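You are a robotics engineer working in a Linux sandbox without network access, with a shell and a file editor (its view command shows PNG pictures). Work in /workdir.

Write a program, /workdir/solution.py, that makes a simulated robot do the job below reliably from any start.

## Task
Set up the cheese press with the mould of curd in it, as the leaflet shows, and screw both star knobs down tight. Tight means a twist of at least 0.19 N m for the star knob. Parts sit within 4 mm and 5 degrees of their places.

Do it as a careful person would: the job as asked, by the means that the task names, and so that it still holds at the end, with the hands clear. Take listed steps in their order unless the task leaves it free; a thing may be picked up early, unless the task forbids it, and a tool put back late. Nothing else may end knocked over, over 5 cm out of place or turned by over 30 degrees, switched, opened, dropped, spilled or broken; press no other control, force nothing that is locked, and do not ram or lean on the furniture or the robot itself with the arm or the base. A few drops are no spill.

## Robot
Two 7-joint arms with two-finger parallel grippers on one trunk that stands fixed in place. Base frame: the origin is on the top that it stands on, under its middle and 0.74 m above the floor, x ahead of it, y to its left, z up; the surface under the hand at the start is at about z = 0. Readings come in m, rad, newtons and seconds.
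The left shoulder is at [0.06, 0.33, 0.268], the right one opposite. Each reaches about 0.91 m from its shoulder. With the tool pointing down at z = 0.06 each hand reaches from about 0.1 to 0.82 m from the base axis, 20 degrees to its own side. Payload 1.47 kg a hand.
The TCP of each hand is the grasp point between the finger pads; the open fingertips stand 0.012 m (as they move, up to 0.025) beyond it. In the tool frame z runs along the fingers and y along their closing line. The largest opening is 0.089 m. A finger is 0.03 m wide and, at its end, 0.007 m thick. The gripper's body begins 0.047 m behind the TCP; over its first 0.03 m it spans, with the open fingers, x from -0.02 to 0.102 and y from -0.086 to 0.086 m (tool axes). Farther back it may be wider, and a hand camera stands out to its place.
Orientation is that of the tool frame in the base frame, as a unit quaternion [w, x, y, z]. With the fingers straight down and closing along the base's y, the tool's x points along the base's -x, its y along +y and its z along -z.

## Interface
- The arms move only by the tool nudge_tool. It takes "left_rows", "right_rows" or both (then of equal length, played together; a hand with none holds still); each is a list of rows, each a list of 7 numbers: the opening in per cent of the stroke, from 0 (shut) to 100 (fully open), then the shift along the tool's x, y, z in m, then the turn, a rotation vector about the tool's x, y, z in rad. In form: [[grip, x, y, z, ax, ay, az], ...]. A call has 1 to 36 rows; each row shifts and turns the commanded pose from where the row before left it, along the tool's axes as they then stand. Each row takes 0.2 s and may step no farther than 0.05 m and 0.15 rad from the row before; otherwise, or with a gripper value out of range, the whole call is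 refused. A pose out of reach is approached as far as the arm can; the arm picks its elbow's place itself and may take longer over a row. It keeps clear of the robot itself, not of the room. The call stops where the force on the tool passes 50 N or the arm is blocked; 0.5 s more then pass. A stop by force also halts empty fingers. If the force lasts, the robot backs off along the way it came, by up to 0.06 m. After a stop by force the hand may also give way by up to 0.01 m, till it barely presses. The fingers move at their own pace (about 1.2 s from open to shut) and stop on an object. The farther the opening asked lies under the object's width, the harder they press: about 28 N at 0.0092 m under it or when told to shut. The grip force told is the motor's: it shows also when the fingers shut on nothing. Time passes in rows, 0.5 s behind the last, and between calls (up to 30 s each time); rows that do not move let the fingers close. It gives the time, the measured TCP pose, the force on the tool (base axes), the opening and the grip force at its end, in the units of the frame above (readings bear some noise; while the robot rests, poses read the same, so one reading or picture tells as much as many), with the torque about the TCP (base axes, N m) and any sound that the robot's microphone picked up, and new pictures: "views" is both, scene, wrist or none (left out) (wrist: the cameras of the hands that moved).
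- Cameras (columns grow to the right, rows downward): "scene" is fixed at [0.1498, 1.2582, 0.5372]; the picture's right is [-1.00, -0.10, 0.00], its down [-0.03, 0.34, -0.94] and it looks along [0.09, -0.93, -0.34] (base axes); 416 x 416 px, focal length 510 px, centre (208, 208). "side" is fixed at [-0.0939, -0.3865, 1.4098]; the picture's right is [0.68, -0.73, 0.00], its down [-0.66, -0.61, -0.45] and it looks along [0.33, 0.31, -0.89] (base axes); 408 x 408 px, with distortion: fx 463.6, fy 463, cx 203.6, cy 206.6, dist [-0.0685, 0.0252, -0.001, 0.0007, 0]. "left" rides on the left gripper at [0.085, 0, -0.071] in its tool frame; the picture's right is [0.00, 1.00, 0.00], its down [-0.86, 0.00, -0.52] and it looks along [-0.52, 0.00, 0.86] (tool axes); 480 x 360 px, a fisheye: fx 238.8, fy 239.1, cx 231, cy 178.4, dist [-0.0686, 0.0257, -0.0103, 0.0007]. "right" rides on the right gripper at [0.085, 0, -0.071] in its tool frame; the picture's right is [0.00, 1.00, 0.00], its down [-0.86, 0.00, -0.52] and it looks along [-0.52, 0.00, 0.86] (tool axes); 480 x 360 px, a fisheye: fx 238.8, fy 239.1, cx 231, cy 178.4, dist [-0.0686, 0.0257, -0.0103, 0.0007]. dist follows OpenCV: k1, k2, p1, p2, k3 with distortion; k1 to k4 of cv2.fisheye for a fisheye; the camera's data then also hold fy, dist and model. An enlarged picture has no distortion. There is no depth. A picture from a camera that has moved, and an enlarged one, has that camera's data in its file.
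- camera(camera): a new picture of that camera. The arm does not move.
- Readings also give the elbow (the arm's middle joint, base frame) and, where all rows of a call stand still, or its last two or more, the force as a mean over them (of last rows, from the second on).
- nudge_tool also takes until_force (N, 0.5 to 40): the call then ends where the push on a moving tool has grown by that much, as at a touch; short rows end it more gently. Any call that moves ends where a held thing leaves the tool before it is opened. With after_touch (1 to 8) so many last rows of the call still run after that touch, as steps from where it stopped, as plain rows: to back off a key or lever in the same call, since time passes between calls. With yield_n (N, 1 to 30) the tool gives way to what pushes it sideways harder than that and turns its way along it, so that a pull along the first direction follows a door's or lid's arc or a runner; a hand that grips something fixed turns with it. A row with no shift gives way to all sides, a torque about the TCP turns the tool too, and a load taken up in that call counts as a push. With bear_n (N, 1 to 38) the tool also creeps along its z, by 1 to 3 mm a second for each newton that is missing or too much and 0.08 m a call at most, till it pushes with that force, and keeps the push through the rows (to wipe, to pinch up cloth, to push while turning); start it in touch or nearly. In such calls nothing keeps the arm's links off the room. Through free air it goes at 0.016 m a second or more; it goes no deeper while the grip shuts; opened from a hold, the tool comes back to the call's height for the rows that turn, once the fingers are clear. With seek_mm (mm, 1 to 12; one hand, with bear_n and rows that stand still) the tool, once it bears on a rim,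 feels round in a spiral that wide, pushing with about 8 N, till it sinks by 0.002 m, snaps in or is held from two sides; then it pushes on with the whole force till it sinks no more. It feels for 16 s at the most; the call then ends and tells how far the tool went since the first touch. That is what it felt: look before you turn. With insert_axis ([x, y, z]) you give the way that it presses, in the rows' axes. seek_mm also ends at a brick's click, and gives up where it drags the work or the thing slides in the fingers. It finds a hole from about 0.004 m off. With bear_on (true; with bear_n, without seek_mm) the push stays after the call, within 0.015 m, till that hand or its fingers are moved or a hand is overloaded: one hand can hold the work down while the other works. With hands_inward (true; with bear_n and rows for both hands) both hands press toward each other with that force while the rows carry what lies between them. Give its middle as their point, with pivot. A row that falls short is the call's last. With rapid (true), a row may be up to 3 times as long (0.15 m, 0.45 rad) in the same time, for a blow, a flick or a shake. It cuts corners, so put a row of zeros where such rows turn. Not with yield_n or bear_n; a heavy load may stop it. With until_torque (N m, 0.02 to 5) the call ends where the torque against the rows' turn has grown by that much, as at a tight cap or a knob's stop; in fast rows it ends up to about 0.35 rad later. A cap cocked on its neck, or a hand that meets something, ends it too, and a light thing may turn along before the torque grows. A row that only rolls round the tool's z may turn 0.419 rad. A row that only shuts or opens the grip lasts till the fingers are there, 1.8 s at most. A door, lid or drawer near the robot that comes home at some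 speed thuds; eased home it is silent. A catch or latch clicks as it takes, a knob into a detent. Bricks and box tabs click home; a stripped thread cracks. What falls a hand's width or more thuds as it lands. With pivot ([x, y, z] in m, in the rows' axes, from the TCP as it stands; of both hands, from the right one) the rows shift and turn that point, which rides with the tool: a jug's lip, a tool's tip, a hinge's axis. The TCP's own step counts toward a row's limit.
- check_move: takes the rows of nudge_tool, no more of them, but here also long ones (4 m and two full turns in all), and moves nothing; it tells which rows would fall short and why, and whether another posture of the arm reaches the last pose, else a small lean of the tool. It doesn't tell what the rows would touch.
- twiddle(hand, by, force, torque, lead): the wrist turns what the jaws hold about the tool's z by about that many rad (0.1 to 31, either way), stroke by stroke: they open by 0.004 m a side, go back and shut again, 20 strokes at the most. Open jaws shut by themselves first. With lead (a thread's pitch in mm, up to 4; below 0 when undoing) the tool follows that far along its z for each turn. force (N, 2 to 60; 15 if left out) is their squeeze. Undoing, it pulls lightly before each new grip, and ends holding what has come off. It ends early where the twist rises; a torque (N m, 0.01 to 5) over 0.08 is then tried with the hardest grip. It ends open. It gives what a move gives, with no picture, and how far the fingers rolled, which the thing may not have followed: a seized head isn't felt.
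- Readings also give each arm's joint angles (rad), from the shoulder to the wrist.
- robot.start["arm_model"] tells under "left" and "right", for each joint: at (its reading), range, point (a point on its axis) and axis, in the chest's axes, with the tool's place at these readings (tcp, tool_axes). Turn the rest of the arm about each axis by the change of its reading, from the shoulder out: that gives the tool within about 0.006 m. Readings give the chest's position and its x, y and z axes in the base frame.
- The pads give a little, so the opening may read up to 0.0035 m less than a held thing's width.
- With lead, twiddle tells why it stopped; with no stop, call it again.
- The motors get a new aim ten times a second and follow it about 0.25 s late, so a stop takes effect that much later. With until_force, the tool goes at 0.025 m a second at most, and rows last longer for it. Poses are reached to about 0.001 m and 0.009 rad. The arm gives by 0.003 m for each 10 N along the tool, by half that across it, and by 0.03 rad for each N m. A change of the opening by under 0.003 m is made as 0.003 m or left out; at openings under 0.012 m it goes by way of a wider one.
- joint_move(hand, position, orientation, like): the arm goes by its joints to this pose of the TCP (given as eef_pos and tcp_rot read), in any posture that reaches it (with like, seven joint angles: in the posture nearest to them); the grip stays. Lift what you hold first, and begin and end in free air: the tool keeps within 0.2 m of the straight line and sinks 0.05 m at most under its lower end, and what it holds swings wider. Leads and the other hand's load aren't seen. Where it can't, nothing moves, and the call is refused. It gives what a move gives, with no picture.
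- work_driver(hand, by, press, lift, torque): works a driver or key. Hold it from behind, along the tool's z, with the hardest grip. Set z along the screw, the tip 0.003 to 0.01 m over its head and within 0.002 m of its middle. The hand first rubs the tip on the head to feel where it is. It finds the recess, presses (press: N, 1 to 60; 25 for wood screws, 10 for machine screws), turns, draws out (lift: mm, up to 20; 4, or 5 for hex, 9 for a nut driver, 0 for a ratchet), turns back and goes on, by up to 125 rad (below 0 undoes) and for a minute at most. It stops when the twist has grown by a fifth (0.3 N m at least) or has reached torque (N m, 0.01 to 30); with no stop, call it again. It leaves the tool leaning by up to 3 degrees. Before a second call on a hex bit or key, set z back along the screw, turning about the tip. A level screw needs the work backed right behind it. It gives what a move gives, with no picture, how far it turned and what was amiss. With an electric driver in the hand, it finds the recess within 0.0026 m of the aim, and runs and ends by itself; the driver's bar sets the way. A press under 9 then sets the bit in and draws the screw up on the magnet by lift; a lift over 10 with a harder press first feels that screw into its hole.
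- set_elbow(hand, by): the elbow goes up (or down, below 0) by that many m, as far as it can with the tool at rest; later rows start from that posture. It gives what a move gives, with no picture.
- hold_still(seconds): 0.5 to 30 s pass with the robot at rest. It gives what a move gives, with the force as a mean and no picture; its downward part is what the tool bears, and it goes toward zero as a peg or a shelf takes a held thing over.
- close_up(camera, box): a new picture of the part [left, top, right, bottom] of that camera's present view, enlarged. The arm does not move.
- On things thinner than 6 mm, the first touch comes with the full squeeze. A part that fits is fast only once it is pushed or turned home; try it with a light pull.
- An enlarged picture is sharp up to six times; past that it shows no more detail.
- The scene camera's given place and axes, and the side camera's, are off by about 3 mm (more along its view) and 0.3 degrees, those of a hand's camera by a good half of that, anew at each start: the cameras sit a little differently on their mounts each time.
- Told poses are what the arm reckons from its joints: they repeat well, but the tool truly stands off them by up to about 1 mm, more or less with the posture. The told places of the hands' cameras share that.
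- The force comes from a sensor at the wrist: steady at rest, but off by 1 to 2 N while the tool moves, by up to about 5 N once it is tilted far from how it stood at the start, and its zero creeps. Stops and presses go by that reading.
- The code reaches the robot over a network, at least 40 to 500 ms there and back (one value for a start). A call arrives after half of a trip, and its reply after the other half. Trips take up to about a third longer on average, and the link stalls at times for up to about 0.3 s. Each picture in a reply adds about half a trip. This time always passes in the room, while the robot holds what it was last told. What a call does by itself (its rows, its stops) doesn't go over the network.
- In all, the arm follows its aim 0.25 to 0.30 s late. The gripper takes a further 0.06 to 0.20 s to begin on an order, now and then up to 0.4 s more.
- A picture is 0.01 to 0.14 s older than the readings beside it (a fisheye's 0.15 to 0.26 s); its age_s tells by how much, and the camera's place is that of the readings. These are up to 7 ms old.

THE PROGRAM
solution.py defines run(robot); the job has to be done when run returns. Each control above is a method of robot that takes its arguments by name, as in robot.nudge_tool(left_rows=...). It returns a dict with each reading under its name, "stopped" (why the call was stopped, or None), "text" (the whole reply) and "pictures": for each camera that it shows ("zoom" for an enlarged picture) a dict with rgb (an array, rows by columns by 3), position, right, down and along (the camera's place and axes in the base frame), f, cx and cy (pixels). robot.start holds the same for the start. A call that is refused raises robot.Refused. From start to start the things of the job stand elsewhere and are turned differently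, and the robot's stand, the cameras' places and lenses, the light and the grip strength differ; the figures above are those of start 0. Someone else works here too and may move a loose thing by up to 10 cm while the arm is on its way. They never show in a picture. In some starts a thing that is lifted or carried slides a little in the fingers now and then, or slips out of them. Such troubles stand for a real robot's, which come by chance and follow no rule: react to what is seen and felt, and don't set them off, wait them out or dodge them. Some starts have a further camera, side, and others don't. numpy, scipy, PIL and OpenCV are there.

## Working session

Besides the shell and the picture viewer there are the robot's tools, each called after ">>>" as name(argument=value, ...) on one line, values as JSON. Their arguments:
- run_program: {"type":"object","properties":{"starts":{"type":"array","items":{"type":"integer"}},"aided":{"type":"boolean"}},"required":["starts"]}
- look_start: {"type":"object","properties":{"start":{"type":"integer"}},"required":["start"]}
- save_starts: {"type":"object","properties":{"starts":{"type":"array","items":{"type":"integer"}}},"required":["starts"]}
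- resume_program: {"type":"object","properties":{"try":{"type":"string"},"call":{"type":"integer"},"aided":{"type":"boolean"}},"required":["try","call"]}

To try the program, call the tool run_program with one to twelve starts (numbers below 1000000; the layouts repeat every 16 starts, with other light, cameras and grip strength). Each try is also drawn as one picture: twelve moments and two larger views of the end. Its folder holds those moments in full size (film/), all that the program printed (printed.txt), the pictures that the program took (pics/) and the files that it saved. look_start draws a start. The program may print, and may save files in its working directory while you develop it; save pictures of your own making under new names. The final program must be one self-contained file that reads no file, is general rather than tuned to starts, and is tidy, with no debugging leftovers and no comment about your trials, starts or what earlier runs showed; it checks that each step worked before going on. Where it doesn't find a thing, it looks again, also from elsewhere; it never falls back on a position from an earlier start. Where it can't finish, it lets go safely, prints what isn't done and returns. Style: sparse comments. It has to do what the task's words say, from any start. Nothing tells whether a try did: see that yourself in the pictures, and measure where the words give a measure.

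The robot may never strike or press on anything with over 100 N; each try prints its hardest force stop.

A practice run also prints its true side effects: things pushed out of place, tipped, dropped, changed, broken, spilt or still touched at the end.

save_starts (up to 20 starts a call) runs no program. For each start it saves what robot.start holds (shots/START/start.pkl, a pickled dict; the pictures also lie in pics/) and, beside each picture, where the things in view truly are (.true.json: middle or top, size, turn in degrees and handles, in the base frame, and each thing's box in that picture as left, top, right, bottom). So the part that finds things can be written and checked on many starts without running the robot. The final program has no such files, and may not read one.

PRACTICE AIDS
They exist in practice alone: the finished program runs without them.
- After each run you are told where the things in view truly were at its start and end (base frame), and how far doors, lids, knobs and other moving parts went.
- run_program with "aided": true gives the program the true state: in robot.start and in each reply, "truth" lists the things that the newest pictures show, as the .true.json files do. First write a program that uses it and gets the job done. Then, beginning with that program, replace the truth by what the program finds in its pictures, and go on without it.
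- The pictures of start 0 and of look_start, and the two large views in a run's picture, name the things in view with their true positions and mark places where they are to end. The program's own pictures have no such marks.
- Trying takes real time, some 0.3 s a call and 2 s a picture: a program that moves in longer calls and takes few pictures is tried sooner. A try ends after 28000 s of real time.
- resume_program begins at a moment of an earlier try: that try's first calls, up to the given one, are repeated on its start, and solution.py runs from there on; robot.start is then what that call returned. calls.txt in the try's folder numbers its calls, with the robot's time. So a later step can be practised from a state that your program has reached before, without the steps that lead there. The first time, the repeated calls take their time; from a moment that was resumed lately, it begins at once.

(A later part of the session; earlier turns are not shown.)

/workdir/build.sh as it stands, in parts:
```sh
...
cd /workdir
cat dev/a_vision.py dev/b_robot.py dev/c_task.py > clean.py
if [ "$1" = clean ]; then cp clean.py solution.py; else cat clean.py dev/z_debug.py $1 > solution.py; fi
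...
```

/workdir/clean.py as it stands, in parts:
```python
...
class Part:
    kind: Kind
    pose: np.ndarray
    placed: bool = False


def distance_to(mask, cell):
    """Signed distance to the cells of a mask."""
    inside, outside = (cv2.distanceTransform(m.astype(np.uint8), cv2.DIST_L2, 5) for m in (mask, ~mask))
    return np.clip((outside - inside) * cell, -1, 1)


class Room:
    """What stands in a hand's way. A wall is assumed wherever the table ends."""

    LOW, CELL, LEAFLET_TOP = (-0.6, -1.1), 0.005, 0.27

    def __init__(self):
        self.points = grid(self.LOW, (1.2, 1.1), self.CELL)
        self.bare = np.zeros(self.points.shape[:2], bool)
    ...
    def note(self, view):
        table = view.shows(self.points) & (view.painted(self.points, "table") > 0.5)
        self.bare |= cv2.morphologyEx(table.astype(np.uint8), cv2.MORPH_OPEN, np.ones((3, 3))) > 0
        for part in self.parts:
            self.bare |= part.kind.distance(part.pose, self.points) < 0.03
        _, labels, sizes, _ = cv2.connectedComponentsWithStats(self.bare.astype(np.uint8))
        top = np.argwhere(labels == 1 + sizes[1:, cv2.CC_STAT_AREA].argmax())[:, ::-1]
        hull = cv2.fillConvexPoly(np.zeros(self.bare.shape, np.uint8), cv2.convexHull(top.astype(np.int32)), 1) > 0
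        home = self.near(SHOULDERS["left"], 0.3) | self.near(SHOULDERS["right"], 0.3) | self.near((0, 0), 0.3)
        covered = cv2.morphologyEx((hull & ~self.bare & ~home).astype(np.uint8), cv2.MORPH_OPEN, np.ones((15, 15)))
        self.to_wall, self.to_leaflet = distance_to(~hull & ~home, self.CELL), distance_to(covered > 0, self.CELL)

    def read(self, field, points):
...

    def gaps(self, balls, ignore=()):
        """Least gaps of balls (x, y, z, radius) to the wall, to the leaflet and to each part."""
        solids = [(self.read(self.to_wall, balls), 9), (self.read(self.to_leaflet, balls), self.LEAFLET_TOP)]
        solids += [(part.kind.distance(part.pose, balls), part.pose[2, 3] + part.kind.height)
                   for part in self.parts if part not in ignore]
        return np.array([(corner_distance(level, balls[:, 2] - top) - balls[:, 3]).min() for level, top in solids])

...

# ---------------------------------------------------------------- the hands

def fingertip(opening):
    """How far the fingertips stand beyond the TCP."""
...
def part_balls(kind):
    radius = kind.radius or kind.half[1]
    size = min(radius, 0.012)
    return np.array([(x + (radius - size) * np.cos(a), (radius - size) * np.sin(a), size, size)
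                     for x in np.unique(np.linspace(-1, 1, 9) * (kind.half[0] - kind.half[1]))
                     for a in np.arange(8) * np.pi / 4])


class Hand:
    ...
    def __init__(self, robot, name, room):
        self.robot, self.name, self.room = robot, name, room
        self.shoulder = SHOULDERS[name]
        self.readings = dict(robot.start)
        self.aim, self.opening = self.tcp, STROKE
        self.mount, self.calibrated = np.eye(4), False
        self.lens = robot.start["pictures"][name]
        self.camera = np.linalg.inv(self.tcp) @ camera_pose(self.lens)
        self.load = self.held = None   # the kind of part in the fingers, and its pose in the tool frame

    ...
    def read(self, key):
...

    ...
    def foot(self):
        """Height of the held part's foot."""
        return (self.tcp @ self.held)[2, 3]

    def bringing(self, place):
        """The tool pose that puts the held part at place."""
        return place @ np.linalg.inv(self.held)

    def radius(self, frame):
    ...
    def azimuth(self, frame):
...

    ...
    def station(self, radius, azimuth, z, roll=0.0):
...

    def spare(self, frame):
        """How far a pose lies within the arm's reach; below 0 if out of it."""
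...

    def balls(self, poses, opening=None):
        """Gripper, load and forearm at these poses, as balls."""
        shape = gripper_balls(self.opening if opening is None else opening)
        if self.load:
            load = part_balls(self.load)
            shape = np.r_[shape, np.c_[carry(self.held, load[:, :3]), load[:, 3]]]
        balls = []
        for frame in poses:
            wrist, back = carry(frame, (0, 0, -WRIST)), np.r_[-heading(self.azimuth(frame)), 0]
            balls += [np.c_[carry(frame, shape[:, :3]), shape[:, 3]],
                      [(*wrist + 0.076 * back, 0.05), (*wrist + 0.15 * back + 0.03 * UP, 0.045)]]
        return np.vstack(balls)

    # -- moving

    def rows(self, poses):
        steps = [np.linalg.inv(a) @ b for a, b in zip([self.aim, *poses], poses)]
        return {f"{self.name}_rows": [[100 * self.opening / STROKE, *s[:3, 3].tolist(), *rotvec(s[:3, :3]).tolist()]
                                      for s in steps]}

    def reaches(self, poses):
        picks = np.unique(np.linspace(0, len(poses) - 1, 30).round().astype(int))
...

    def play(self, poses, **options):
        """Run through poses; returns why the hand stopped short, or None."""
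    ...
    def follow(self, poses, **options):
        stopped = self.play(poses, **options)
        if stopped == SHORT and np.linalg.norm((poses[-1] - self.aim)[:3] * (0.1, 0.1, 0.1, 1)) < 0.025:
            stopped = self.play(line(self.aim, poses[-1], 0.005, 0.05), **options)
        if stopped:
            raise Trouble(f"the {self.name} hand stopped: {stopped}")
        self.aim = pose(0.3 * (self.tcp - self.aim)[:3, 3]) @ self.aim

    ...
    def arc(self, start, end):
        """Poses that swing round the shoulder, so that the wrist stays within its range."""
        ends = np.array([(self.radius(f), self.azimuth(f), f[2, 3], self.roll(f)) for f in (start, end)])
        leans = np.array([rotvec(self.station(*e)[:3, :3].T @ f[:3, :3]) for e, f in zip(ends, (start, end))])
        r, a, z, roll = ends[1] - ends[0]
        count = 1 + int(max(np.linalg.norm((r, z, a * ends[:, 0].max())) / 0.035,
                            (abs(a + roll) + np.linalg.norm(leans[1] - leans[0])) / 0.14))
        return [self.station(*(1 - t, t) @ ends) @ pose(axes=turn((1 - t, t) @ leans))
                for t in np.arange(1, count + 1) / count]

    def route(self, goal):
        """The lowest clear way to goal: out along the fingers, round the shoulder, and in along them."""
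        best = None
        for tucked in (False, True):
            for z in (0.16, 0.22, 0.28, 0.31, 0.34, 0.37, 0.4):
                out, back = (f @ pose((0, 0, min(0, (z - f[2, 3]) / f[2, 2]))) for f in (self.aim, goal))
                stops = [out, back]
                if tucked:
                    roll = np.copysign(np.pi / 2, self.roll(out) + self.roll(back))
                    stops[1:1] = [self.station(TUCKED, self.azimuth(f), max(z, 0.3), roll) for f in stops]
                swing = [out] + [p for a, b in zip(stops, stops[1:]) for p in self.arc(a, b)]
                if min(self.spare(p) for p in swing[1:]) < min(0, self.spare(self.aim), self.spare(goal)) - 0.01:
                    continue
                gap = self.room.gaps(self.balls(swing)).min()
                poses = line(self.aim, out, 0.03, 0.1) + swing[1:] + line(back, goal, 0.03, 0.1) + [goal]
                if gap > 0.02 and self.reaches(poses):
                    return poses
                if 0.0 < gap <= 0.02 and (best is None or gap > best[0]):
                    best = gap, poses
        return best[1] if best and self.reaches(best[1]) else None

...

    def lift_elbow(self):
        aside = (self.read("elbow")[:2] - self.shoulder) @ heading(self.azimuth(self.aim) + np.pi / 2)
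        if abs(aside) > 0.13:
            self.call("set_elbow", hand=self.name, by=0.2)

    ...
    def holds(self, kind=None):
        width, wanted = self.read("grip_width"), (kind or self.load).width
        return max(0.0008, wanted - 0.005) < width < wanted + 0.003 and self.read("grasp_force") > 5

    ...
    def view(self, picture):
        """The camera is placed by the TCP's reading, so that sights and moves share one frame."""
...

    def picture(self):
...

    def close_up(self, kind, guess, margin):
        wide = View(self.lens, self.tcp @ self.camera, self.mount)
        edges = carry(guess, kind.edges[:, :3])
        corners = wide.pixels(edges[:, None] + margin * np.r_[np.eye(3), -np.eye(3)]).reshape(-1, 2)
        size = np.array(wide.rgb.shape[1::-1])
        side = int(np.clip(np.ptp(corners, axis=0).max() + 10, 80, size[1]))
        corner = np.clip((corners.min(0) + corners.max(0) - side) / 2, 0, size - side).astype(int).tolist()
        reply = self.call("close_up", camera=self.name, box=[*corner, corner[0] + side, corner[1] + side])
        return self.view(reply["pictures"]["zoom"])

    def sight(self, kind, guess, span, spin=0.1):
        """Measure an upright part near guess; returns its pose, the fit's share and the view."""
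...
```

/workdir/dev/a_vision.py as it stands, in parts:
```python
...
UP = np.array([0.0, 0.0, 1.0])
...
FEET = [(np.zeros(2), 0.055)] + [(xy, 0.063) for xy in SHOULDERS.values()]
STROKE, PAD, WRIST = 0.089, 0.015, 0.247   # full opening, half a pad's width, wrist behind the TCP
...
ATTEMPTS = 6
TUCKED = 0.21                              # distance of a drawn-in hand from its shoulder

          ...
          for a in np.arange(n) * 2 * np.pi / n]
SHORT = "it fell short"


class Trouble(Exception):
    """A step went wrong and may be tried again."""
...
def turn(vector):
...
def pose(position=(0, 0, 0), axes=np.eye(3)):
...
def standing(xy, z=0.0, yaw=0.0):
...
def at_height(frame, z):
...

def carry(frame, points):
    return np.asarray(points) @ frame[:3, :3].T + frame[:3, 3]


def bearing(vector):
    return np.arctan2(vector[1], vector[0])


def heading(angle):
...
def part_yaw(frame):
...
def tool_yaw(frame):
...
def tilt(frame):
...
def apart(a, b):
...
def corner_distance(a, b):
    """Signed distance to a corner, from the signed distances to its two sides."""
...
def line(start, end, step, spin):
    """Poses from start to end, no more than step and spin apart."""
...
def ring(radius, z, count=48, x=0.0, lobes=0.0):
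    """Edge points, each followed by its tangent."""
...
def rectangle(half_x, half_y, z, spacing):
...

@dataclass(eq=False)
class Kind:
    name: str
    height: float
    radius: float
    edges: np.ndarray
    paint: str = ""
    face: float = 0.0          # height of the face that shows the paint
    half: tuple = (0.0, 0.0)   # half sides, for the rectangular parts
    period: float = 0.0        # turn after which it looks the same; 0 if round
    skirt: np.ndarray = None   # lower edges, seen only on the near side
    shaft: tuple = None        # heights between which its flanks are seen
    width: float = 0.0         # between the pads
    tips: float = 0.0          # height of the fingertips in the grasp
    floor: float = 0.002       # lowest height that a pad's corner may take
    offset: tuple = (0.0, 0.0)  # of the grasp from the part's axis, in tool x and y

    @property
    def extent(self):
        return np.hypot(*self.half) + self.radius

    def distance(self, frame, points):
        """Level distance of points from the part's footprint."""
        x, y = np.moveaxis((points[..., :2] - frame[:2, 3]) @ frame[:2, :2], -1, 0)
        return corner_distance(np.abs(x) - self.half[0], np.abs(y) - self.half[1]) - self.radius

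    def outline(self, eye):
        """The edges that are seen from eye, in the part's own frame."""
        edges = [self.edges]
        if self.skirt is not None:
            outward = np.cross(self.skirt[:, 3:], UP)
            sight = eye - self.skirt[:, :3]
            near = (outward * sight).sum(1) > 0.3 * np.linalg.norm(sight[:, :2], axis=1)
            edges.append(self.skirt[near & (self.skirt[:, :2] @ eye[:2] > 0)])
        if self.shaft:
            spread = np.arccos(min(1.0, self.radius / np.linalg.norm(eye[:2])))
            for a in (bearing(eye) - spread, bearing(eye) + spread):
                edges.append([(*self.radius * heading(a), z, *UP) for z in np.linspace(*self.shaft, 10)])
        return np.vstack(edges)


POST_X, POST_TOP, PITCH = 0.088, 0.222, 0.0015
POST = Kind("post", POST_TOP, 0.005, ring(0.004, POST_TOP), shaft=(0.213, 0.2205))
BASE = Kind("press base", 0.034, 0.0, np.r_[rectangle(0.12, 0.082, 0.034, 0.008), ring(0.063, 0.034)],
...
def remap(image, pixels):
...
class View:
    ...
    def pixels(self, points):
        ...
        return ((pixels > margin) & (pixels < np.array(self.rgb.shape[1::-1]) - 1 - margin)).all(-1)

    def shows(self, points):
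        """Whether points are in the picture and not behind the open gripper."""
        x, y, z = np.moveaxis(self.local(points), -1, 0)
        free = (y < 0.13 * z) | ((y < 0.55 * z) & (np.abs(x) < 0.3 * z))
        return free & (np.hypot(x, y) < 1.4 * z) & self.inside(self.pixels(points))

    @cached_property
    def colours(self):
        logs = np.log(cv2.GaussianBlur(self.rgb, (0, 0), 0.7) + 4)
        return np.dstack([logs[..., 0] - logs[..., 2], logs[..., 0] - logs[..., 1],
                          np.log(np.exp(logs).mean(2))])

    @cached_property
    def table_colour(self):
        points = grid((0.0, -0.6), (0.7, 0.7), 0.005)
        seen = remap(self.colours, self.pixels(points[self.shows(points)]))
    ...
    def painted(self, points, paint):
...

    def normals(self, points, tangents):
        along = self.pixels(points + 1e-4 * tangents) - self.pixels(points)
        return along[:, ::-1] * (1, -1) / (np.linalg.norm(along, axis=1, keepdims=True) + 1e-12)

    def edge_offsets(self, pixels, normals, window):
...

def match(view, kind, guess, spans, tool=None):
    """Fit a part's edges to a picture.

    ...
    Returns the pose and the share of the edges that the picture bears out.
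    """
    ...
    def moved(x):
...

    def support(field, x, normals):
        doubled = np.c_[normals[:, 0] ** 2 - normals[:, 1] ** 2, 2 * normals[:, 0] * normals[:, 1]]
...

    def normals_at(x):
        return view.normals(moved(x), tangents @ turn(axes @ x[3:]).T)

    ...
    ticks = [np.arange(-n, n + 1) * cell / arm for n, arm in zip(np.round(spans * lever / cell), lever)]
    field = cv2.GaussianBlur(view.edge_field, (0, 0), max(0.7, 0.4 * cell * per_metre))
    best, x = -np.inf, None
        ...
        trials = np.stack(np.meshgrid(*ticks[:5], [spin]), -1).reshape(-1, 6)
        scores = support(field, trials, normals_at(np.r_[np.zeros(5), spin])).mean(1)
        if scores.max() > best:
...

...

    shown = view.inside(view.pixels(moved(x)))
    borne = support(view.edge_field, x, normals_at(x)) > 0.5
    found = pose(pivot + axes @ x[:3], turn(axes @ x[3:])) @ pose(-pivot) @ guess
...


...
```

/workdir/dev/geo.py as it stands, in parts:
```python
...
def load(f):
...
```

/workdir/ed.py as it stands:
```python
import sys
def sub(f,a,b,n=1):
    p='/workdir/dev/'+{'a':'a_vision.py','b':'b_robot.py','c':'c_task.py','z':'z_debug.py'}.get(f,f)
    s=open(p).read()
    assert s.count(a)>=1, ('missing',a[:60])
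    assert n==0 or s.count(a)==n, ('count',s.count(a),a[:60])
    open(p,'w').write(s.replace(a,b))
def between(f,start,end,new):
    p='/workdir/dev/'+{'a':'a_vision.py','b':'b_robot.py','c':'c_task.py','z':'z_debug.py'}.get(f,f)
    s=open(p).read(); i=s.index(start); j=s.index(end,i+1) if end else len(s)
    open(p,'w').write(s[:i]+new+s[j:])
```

```bash
cd /workdir && cp -r dev dev_bak2 && python - <<'EOF'
from ed import *
# ---------------- vision / models
between('a','def carry(frame, points):','def bearing(vector):','''def carry(frame, points):
    """Points of a frame, or of each of several frames, in the base frame."""
    shift = frame[:3, 3] if frame.ndim == 2 else frame[:, None, :3, 3]
    return np.asarray(points) @ np.swapaxes(frame[..., :3, :3], -1, -2) + shift


''')
between('a','@dataclass(eq=False)\nclass Kind:','    def distance(self, frame, points):','''@dataclass(eq=False)
class Kind:
    name: str
    stack: list                 # its sections, as (radius, bottom, top)
    edges: np.ndarray           # upper edges
    paint: str = ""
    face: float = 0.0           # height of the face that shows the paint
    half: tuple = (0.0, 0.0)    # half sides, for the rectangular parts
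    period: float = 0.0         # turn after which it looks the same; 0 if round
    skirt: np.ndarray = None    # lower edges, seen only on the near side
    shaft: tuple = None         # heights between which its flanks are seen
    hollow: tuple = None        # radius and floor of a vessel's inside
    bore: float = 0.0           # radius of the hole in its foot
    rests: tuple = (0, 90)      # tilts, in degrees, at which it can lie on the table
    reversible: bool = False    # alike at both ends
    width: float = 0.0          # between the pads
    tips: float = 0.0           # height of the fingertips in the grasp
    floor: float = 0.002        # lowest height that a pad's corner may take
    offset: tuple = (0.0, 0.0)  # of the grasp from the part's axis, in tool x and y

    def __post_init__(self):
        self.radius, low, high = max(self.stack)
        self.height, self.waist = self.stack[-1][2], (low + high) / 2
        self.middle = UP * self.height / 2
        self.extent = np.hypot(*self.half) + self.radius
        rims = [self.edges, rectangle(*self.half, 0, 0.006) if any(self.half) else ring(self.stack[0][0], 0, 64)]
        rims += [ring(self.bore, 0, 24)] if self.bore else []
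        self.rims = np.vstack(rims + ([] if self.skirt is None else [self.skirt]))

''')
sub('a','''    def outline(self, eye):
        """The edges that are seen from eye, in the part's own frame."""''','''    def depth(self, points):
        """Signed distance from its surface of points in the part's own frame."""
        x, y, z = np.moveaxis(points, -1, 0)
        level = corner_distance(np.abs(x) - self.half[0], np.abs(y) - self.half[1])
        solid = np.min([corner_distance(level - r, np.maximum(low - z, z - high)) for r, low, high in self.stack], 0)
        return np.maximum(solid, -corner_distance(level - self.hollow[0], self.hollow[1] - z)) if self.hollow else solid

    def contours(self, eyes, stride):
        """Rims and flanks for each of several eyes anywhere round the part, and whether each is in sight."""
        edges = [np.broadcast_to(self.rims[::stride], (len(eyes), *self.rims[::stride].shape))]
        for radius, low, high in [] if self.period else self.stack:
            spread = np.arccos(np.minimum(1, radius / np.hypot(*eyes.T[:2])))[:, None, None] * [[-1], [1]]
            heights = np.linspace(low, high, 3 + int(20 * (high - low) / self.height / stride))[1:-1]
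            a, z = np.broadcast_arrays(bearing(eyes.T)[:, None, None] + spread, heights)
            edges.append(np.stack([radius * np.cos(a), radius * np.sin(a), z, 0 * a, 0 * a, 0 * a + 1], -1).reshape(len(eyes), -1, 6))
        edges = np.concatenate(edges, 1).astype(np.float32)
        rays = eyes[:, None].astype(np.float32) - edges[..., :3]
        rays /= np.linalg.norm(rays, axis=2, keepdims=True)
        return edges, np.all([self.depth(edges[..., :3] + d * rays) > -0.0006 for d in (0.002, 0.007, 0.018)], 0)

    def outline(self, eye):
        """The edges that are seen from an eye above, in the part's own frame."""''')
between('a','POST = Kind(','STOCK = ','''POST = Kind("post", [(0.005, 0, POST_TOP)], ring(0.004, POST_TOP), shaft=(0.213, 0.2205))
BASE = Kind("press base", [(0, 0, 0.034)], np.r_[rectangle(0.12, 0.082, 0.034, 0.008), ring(0.063, 0.034)],
            "wood", 0.034, half=(0.12, 0.082), period=np.pi)
DISH = Kind("whey dish", [(0.062, 0, 0.024)], np.r_[ring(0.062, 0.024, 64), ring(0.059, 0.024, 64)],
            "steel", 0.016, hollow=(0.059, 0.004), rests=(0, 180), width=0.005, tips=0.011, floor=0.008, offset=(0.0, 0.0595))
MOULD = Kind("curd mould", [(0.05, 0, 0.074)], np.r_[ring(0.05, 0.074, 64), ring(0.047, 0.074, 64)],
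             "cream", 0.066, hollow=(0.047, 0.05), rests=(0, 90, 180), width=0.005, tips=0.054, floor=0.054, offset=(0.0, 0.0473))
FOLLOWER = Kind("follower disc", [(0.046, 0, 0.014), (0.009, 0.014, 0.038)], np.r_[ring(0.046, 0.014, 72), ring(0.007, 0.038, 24)],
                "wood", 0.014, rests=(0, 147), width=0.018, tips=0.017, floor=0.0165)
PUSHER = Kind("pusher block", [(0.025, 0, 0.052), (0.004, 0.052, 0.063)], np.r_[ring(0.025, 0.052, 64), ring(0.003, 0.063, 16)],
              "brown", 0.052, bore=0.0105, width=0.05, tips=0.013)
BAR = Kind("press bar", [(0, 0, 0.018)],
           np.vstack([rectangle(0.112, 0.018, 0.018, 0.006)] + [ring(0.0058, 0.018, 24, x) for x in (-POST_X, 0, POST_X)]),
           "wood", 0.018, half=(0.112, 0.018), period=np.pi, reversible=True, width=0.036, tips=0.003, offset=(0.033, 0.0))
SPRING = Kind("press spring", [(0.011, 0, 0.036)], np.r_[ring(0.011, 0.036), ring(0.006, 0.036, 32)],
              "red", 0.03, bore=0.006, reversible=True, width=0.022, tips=0.004)
WASHER = Kind("thrust washer", [(0.015, 0, 0.009)], np.r_[ring(0.015, 0.009), ring(0.0055, 0.009, 32)],
              "brass", 0.008, bore=0.0055, rests=(0, 0, 90), reversible=True, width=0.03, tips=0.002)
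KNOB = Kind("star knob", [(0.012, 0, 0.013), (0.02, 0.013, 0.0275)], ring(0.019, 0.0268, 96, lobes=0.00295),
            "black", 0.025, period=np.pi / 3, skirt=ring(0.019, 0.013, 96, lobes=0.00295), bore=0.005,
            rests=(0, 62, 90, 180), width=0.038, tips=0.008)
''')
between('a','    @cached_property\n    def slopes(self):','    def normals(self','''    def gradients(self, sigma):
        smooth = cv2.GaussianBlur(self.rgb, (0, 0), sigma)
        return [cv2.Sobel(smooth, cv2.CV_32F, *order, scale=sigma / 8) for order in ((1, 0), (0, 1))]

    @cached_property
    def slopes(self):
        return self.gradients(1.0)

    @cached_property
    def grain(self):
        gx, gy = self.slopes
        return np.sqrt(4 * np.median((gx * gx + gy * gy).sum(2)) + 2.0)

    def edge_field(self, sigma=1.0):
        """Edge direction as a doubled angle; unit length on clear edges."""
        gx, gy = self.gradients(sigma)
        xx, yy, xy = (gx * gx).sum(2), (gy * gy).sum(2), (gx * gy).sum(2)
        return np.dstack([xx - yy, 2 * xy]) / (xx + yy + np.float32(self.grain ** 2))[..., None]

''')
sub('a','''        return along[:, ::-1] * (1, -1) / (np.linalg.norm(along, axis=1, keepdims=True) + 1e-12)
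''','''        return along[..., ::-1] * (1, -1) / (np.linalg.norm(along, axis=-1, keepdims=True) + 1e-12)
''')
sub('a','''def match(view, kind''','''def support(field, pixels, normals):
    """How well an edge field bears out edges with these normals, from -1 to 1."""
    edges, x, y = remap(field, pixels), normals[..., 0], normals[..., 1]
    return edges[..., 0] * (x * x - y * y) + edges[..., 1] * 2 * x * y


def match(view, kind''')
between('a','    def support(field, x, normals):','    def normals_at(x):','')
sub('a','cv2.GaussianBlur(view.edge_field, (0, 0)','cv2.GaussianBlur(view.edge_field(), (0, 0)')
sub('a','support(field, trials, normals_at(','support(field, view.pixels(moved(trials)), normals_at(')
sub('a','support(view.edge_field, x, normals_at(x))','support(view.edge_field(), view.pixels(moved(x)), normals_at(x))')
open('dev/a_vision.py','a').write('''

def about_middle(kind, axes, shifts):
    """Poses that turn a part about its middle and then shift it."""
    frames = np.tile(np.eye(4), (len(axes), 1, 1))
    frames[:, :3, :3], frames[:, :3, 3] = axes, shifts + kind.middle - axes @ kind.middle
    return frames


def tumbled(kind, places):
    """Random poses of a part with its middle at places; most lie as it can on a table."""
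    count = len(places)
    angles = CHANCE.random((count, 3)) ** (1, 2, 1) * (360, 180, 360)
    resting = CHANCE.random(count) < 0.6
    angles[resting, 1], angles[resting, 2] = CHANCE.choice(kind.rests, resting.sum()), 90
    return about_middle(kind, Rotation.from_euler("ZYZ", angles, degrees=True).as_matrix(), places - kind.middle)


def agreement(view, kind, frames, blur, stride=3):
    """How well a picture shows a part at each of these poses: a merit, and the share of its edges."""
    sigma = max(1.0, blur * view.picture["f"] / np.linalg.norm(np.median(frames[:, :3, 3], 0) - view.eye))
    field, merits, shares = view.edge_field(sigma), [], []
    for some in np.array_split(frames, 1 + len(frames) // 2000):
        edges, seen = kind.contours(carry(np.linalg.inv(some), view.eye[None])[:, 0], stride)
        points = carry(some, edges[..., :3])
        seen &= view.shows(points)
        borne = support(field, view.pixels(points), view.normals(points, carry(some, edges[..., 3:]) - some[:, None, :3, 3]))
        inner = carry(some, 0.6 * kind.rims[::len(kind.rims) // 12, :3] + 0.4 * kind.middle)
        paint = (view.painted(inner, kind.paint) - view.painted(inner, "table")).mean(1)
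        merits.append(((borne - 0.2) * seen).mean(1) + 0.15 * paint)
        shares.append(((borne > 0.5) & seen).sum(1) / np.maximum(seen.sum(1), 0.4 * seen.shape[1]))
    return np.concatenate(merits), np.concatenate(shares)


def breed(views, kind, frames, coarse, fine, chains=24, brood=40):
    """Improve the best of many poses by random steps that grow ever finer; returns them and their merits, best first."""
    def merit(poses, blur):
        return np.mean([agreement(view, kind, poses, blur / 2)[0] for view in views], 0)

    frames = frames[np.argsort(-merit(frames, coarse))]
    looks = np.round(np.c_[carry(frames, kind.middle[None])[:, 0] / kind.extent, 1.5 * frames[:, :3, 2]])
    frames = frames[np.sort(np.unique(looks, axis=0, return_index=True)[1])][:chains]
    levers = np.array([np.linalg.norm(np.cross(kind.rims[:, :3] - kind.middle, axis), axis=1).max() for axis in np.eye(3)])
    for blur in np.geomspace(coarse, fine, 14):
        steps = CHANCE.normal(0, 0.7 * blur, (len(frames), brood, 6)) / np.r_[1, 1, 1, levers]
        flat = steps.reshape(-1, 6)
        merits = merit(np.repeat(frames, brood, 0) @ about_middle(kind, turn(flat[:, 3:]), flat[:, :3]), blur)
        best = np.argsort(-merits.reshape(-1, brood))[:, :5]
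        step = np.take_along_axis(steps, best[..., None], 1).mean(1)
        frames = frames @ about_middle(kind, turn(step[:, 3:]), step[:, :3])
    merits = merit(frames, fine)
    return frames[np.argsort(-merits)], -np.sort(-merits)
''')
sub('a','SHORT = "it fell short"\n','SHORT = "it fell short"\nCHANCE = np.random.default_rng(0)\n')
sub('a','TUCKED = 0.21 ','LEANS = np.radians((-32, 70))              # of the tool, with which a part can be stood on the table\nTUCKED = 0.21 ')

# ---------------- room
sub('b','''    placed: bool = False

''','''    placed: bool = False

    @property
    def upright(self):
        return self.pose[2, 2] > 0.9999

    @property
    def top(self):
        return carry(self.pose, self.kind.rims[:, :3])[:, 2].max()

    def distance(self, points):
        """Level distance of points from a bound on the part's footprint."""
        flat = standing(carry(self.pose, self.kind.middle), 0, part_yaw(self.pose))
        return self.kind.distance(flat, points) - self.kind.height / 2 * np.sin(tilt(self.pose))

''')
sub('b','self.bare |= part.kind.distance(part.pose, self.points) < 0.03','self.bare |= part.distance(self.points) < 0.03')
between('b','    def gaps(self, balls, ignore=()):','\n\n# ---------------------------------------------------------------- the hands','''    def walls(self, points):
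        """Level distances of points from the wall and the leaflet, each with its height."""
        return [(self.read(self.to_wall, points), 9), (self.read(self.to_leaflet, points), self.LEAFLET_TOP)]

    def crowding(self, balls, ignore=()):
        """A cost for how near balls (x, y, z, radius) come to things; 50 or more if they meet one."""
        balls = balls.reshape(-1, 4)
        gaps = [corner_distance(level, balls[:, 2] - top) for level, top in self.walls(balls)]
        gaps += [part.kind.depth(carry(np.linalg.inv(part.pose), balls[:, :3])) for part in self.parts if part not in ignore]
        gaps = (np.array(gaps) - balls[:, 3]).min(1)
        meets = (np.delete(gaps, 1) < 0).sum() + (balls[:, 2] < balls[:, 3] - 0.001).any()
        return 5 * (np.clip(1 - gaps / 0.025, 0, 3) ** 2).sum() + 50 * meets

    def headroom(self, balls, margin):
        """How far the balls of each pose have to be raised to pass over everything by margin."""
        reach, heights = balls[..., 3] + margin, np.zeros(balls.shape[:-1])
        for level, top in self.walls(balls) + [(part.distance(balls), part.top) for part in self.parts]:
            bulge = np.sqrt(np.maximum(reach ** 2 - np.maximum(level, 0) ** 2, 0))
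            heights = np.maximum(heights, (level < reach) * (top + bulge))
        return (np.maximum(heights, reach) - balls[..., 2]).max(-1)

    def vacant(self, xy, radius):
        """Whether a disc of the table is clear of the robot's feet and of all known parts."""
        return (all(np.linalg.norm(xy - foot) > radius + size for foot, size in FEET)
                and all(part.distance(xy) > radius for part in self.parts))

    def dropped(self, kind, frames, below):
        """The poses let down on to the table, or on to the parts that stand lower than below."""
        tops = np.zeros(self.bare.shape, np.float32)
        for part in self.parts:
            if part.kind is not POST and part.upright and part.pose[2, 3] < below:
                level, hollow = part.distance(self.points) + part.kind.radius, part.kind.hollow or (-9, 0)
                for radius, _, top in part.kind.stack:
                    top = part.pose[2, 3] + np.where(level < hollow[0], hollow[1], top)
                    tops = np.maximum(tops, (level < radius - 0.001) * top, dtype=np.float32)
        points, frames = carry(frames, kind.rims[::3, :3]), frames.copy()
        frames[:, 2, 3] += (self.read(tops, points) - points[..., 2]).max(1)
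        return frames
''')
sub('b','''                     for a in np.arange(8) * np.pi / 4])''','''                     for a in np.linspace(0, 2 * np.pi, 16 if radius > 0.03 else 6, endpoint=False)])''')
sub('b','self.mount, self.calibrated = np.eye(4), False','self.mount, self.base = np.eye(4), None   # once calibrated, with the press base as this arm finds it')
between('b','        balls = []\n        for frame in poses:','    # -- moving','''        balls = []
        for frame in poses:
            wrist, back = carry(frame, (0, 0, -WRIST)), np.r_[-heading(self.azimuth(frame)), 0]
            forearm = [(*wrist + 0.076 * back, 0.05), (*wrist + 0.15 * back + 0.03 * UP, 0.045)]
            balls.append(np.r_[np.c_[carry(frame, shape[:, :3]), shape[:, 3]], forearm])
        return np.array(balls)

''')
sub('b','''        """Height of the held part's foot."""
        return (self.tcp @ self.held)[2, 3]
''','''        """Height of the held part's foot."""
        return (self.tcp @ self.held)[2, 3]

    def hang(self, frame):
        """How far the held part reaches under the TCP at this pose."""
        return frame[2, 3] - carry(frame @ self.held, self.load.rims[:, :3])[:, 2].min()
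''')
between('b','    def route(self, goal):','    def lift_elbow(self):','''    def overpass(self, path, floor, margin):
        """The level path raised to floor and over all that is under it; None if a wall is in the way."""
        own = np.array([p[2, 3] for p in path])
        if self.load:
            floor = floor + np.array([self.hang(p) for p in path])
        need = np.maximum(own + self.room.headroom(self.balls(path), margin), np.maximum(floor, min(own[0], own[-1])))
        rows = np.arange(len(path))
        z = (need - (0.06 if self.load else 0.02) * np.abs(rows - rows[:, None])).max(1)
        z[[0, -1]] = np.maximum(z[[0, -1]], own[[0, -1]])
        z = np.minimum(np.maximum.accumulate(z), np.maximum.accumulate(z[::-1])[::-1])
        over = [at_height(p, height) for p, height in zip(path, z)]
        if z.max() > 0.45 or min(map(self.spare, over[1:])) < min(0, self.spare(path[0]), self.spare(path[-1])) - 0.01:
            return None
        stops = [path[0], *over, path[-1]]
        return [p for a, b in zip(stops, stops[1:]) for p in line(a, b, 0.025 if self.load else 0.04, 0.145)]

    def route(self, goal):
        """A clear way to goal that keeps a load as low as it can; None if there is none."""
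        start = self.aim
        roll = np.copysign(np.pi / 2, self.roll(start) + self.roll(goal))
        tucked = [start, *(self.station(TUCKED, self.azimuth(f), 0.3, roll) for f in (start, goal)), goal]
        paths = [(self.arc(start, goal), 0), ([p for a, b in zip(tucked, tucked[1:]) for p in self.arc(a, b)], 0.3)]
        if self.load and apart(start, goal) > 0.1:
            for via in [pose((*0.14 * heading(tool_yaw(goal) + a), 0)) @ goal for a in np.arange(8) * np.pi / 4]:
                paths.append((self.arc(start, via) + line(via, goal, 0.02, 0.1), 0))
        if self.load:
            paths = [(path, floor) for path, floor in paths if all(
                self.load.distance(p @ self.held, foot) > size for p in path for foot, size in FEET)]
        for margin in (0.016, 0.004):
            for least in (0.045, 0.12, 0.24) if self.load else (0.16, 0.28):
                ways = [self.overpass([start, *path], max(floor, least), margin) for path, floor in paths]
                for way in sorted(filter(None, ways), key=lambda way: sum(p[2, 3] for p in way))[:2]:
                    if self.reaches(way):
                        return way
        return None

    def travel(self, goal, guarded=0.0):
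        """Go to goal; within guarded of it the hand goes slowly and stops at a touch."""
        self.lift_elbow()
        poses = self.route(goal)
        if poses is None:
            raise Trouble(f"the {self.name} hand finds no clear way")
        last = next((i for i, p in enumerate(poses) if apart(p, goal) < guarded), len(poses))
        self.follow(poses[:last])
        self.follow(poses[last:], until_force=8)

''')
sub('b','''        stopped = self.play(poses, **options)
        if stopped == SHORT''','''        if not poses:
            return
        stopped = self.play(poses, **options)
        if stopped == SHORT''')
sub('b','max(np.linalg.norm((r, z, a * ends[:, 0].max())) / 0.035,','max(np.hypot(r, a * ends[:, 0].max()) / (0.024 if self.load else 0.034),')
sub('b','< width < wanted + 0.003 and','< width < 1.1 * wanted + 0.005 and')
sub('b','edges = carry(guess, kind.edges[:, :3])','edges = carry(guess, (kind.rims if whole else kind.edges)[:, :3])')
sub('b','def close_up(self, kind, guess, margin):','def close_up(self, kind, guess, margin, whole=False):')
EOF
```

```text
(no output)
```

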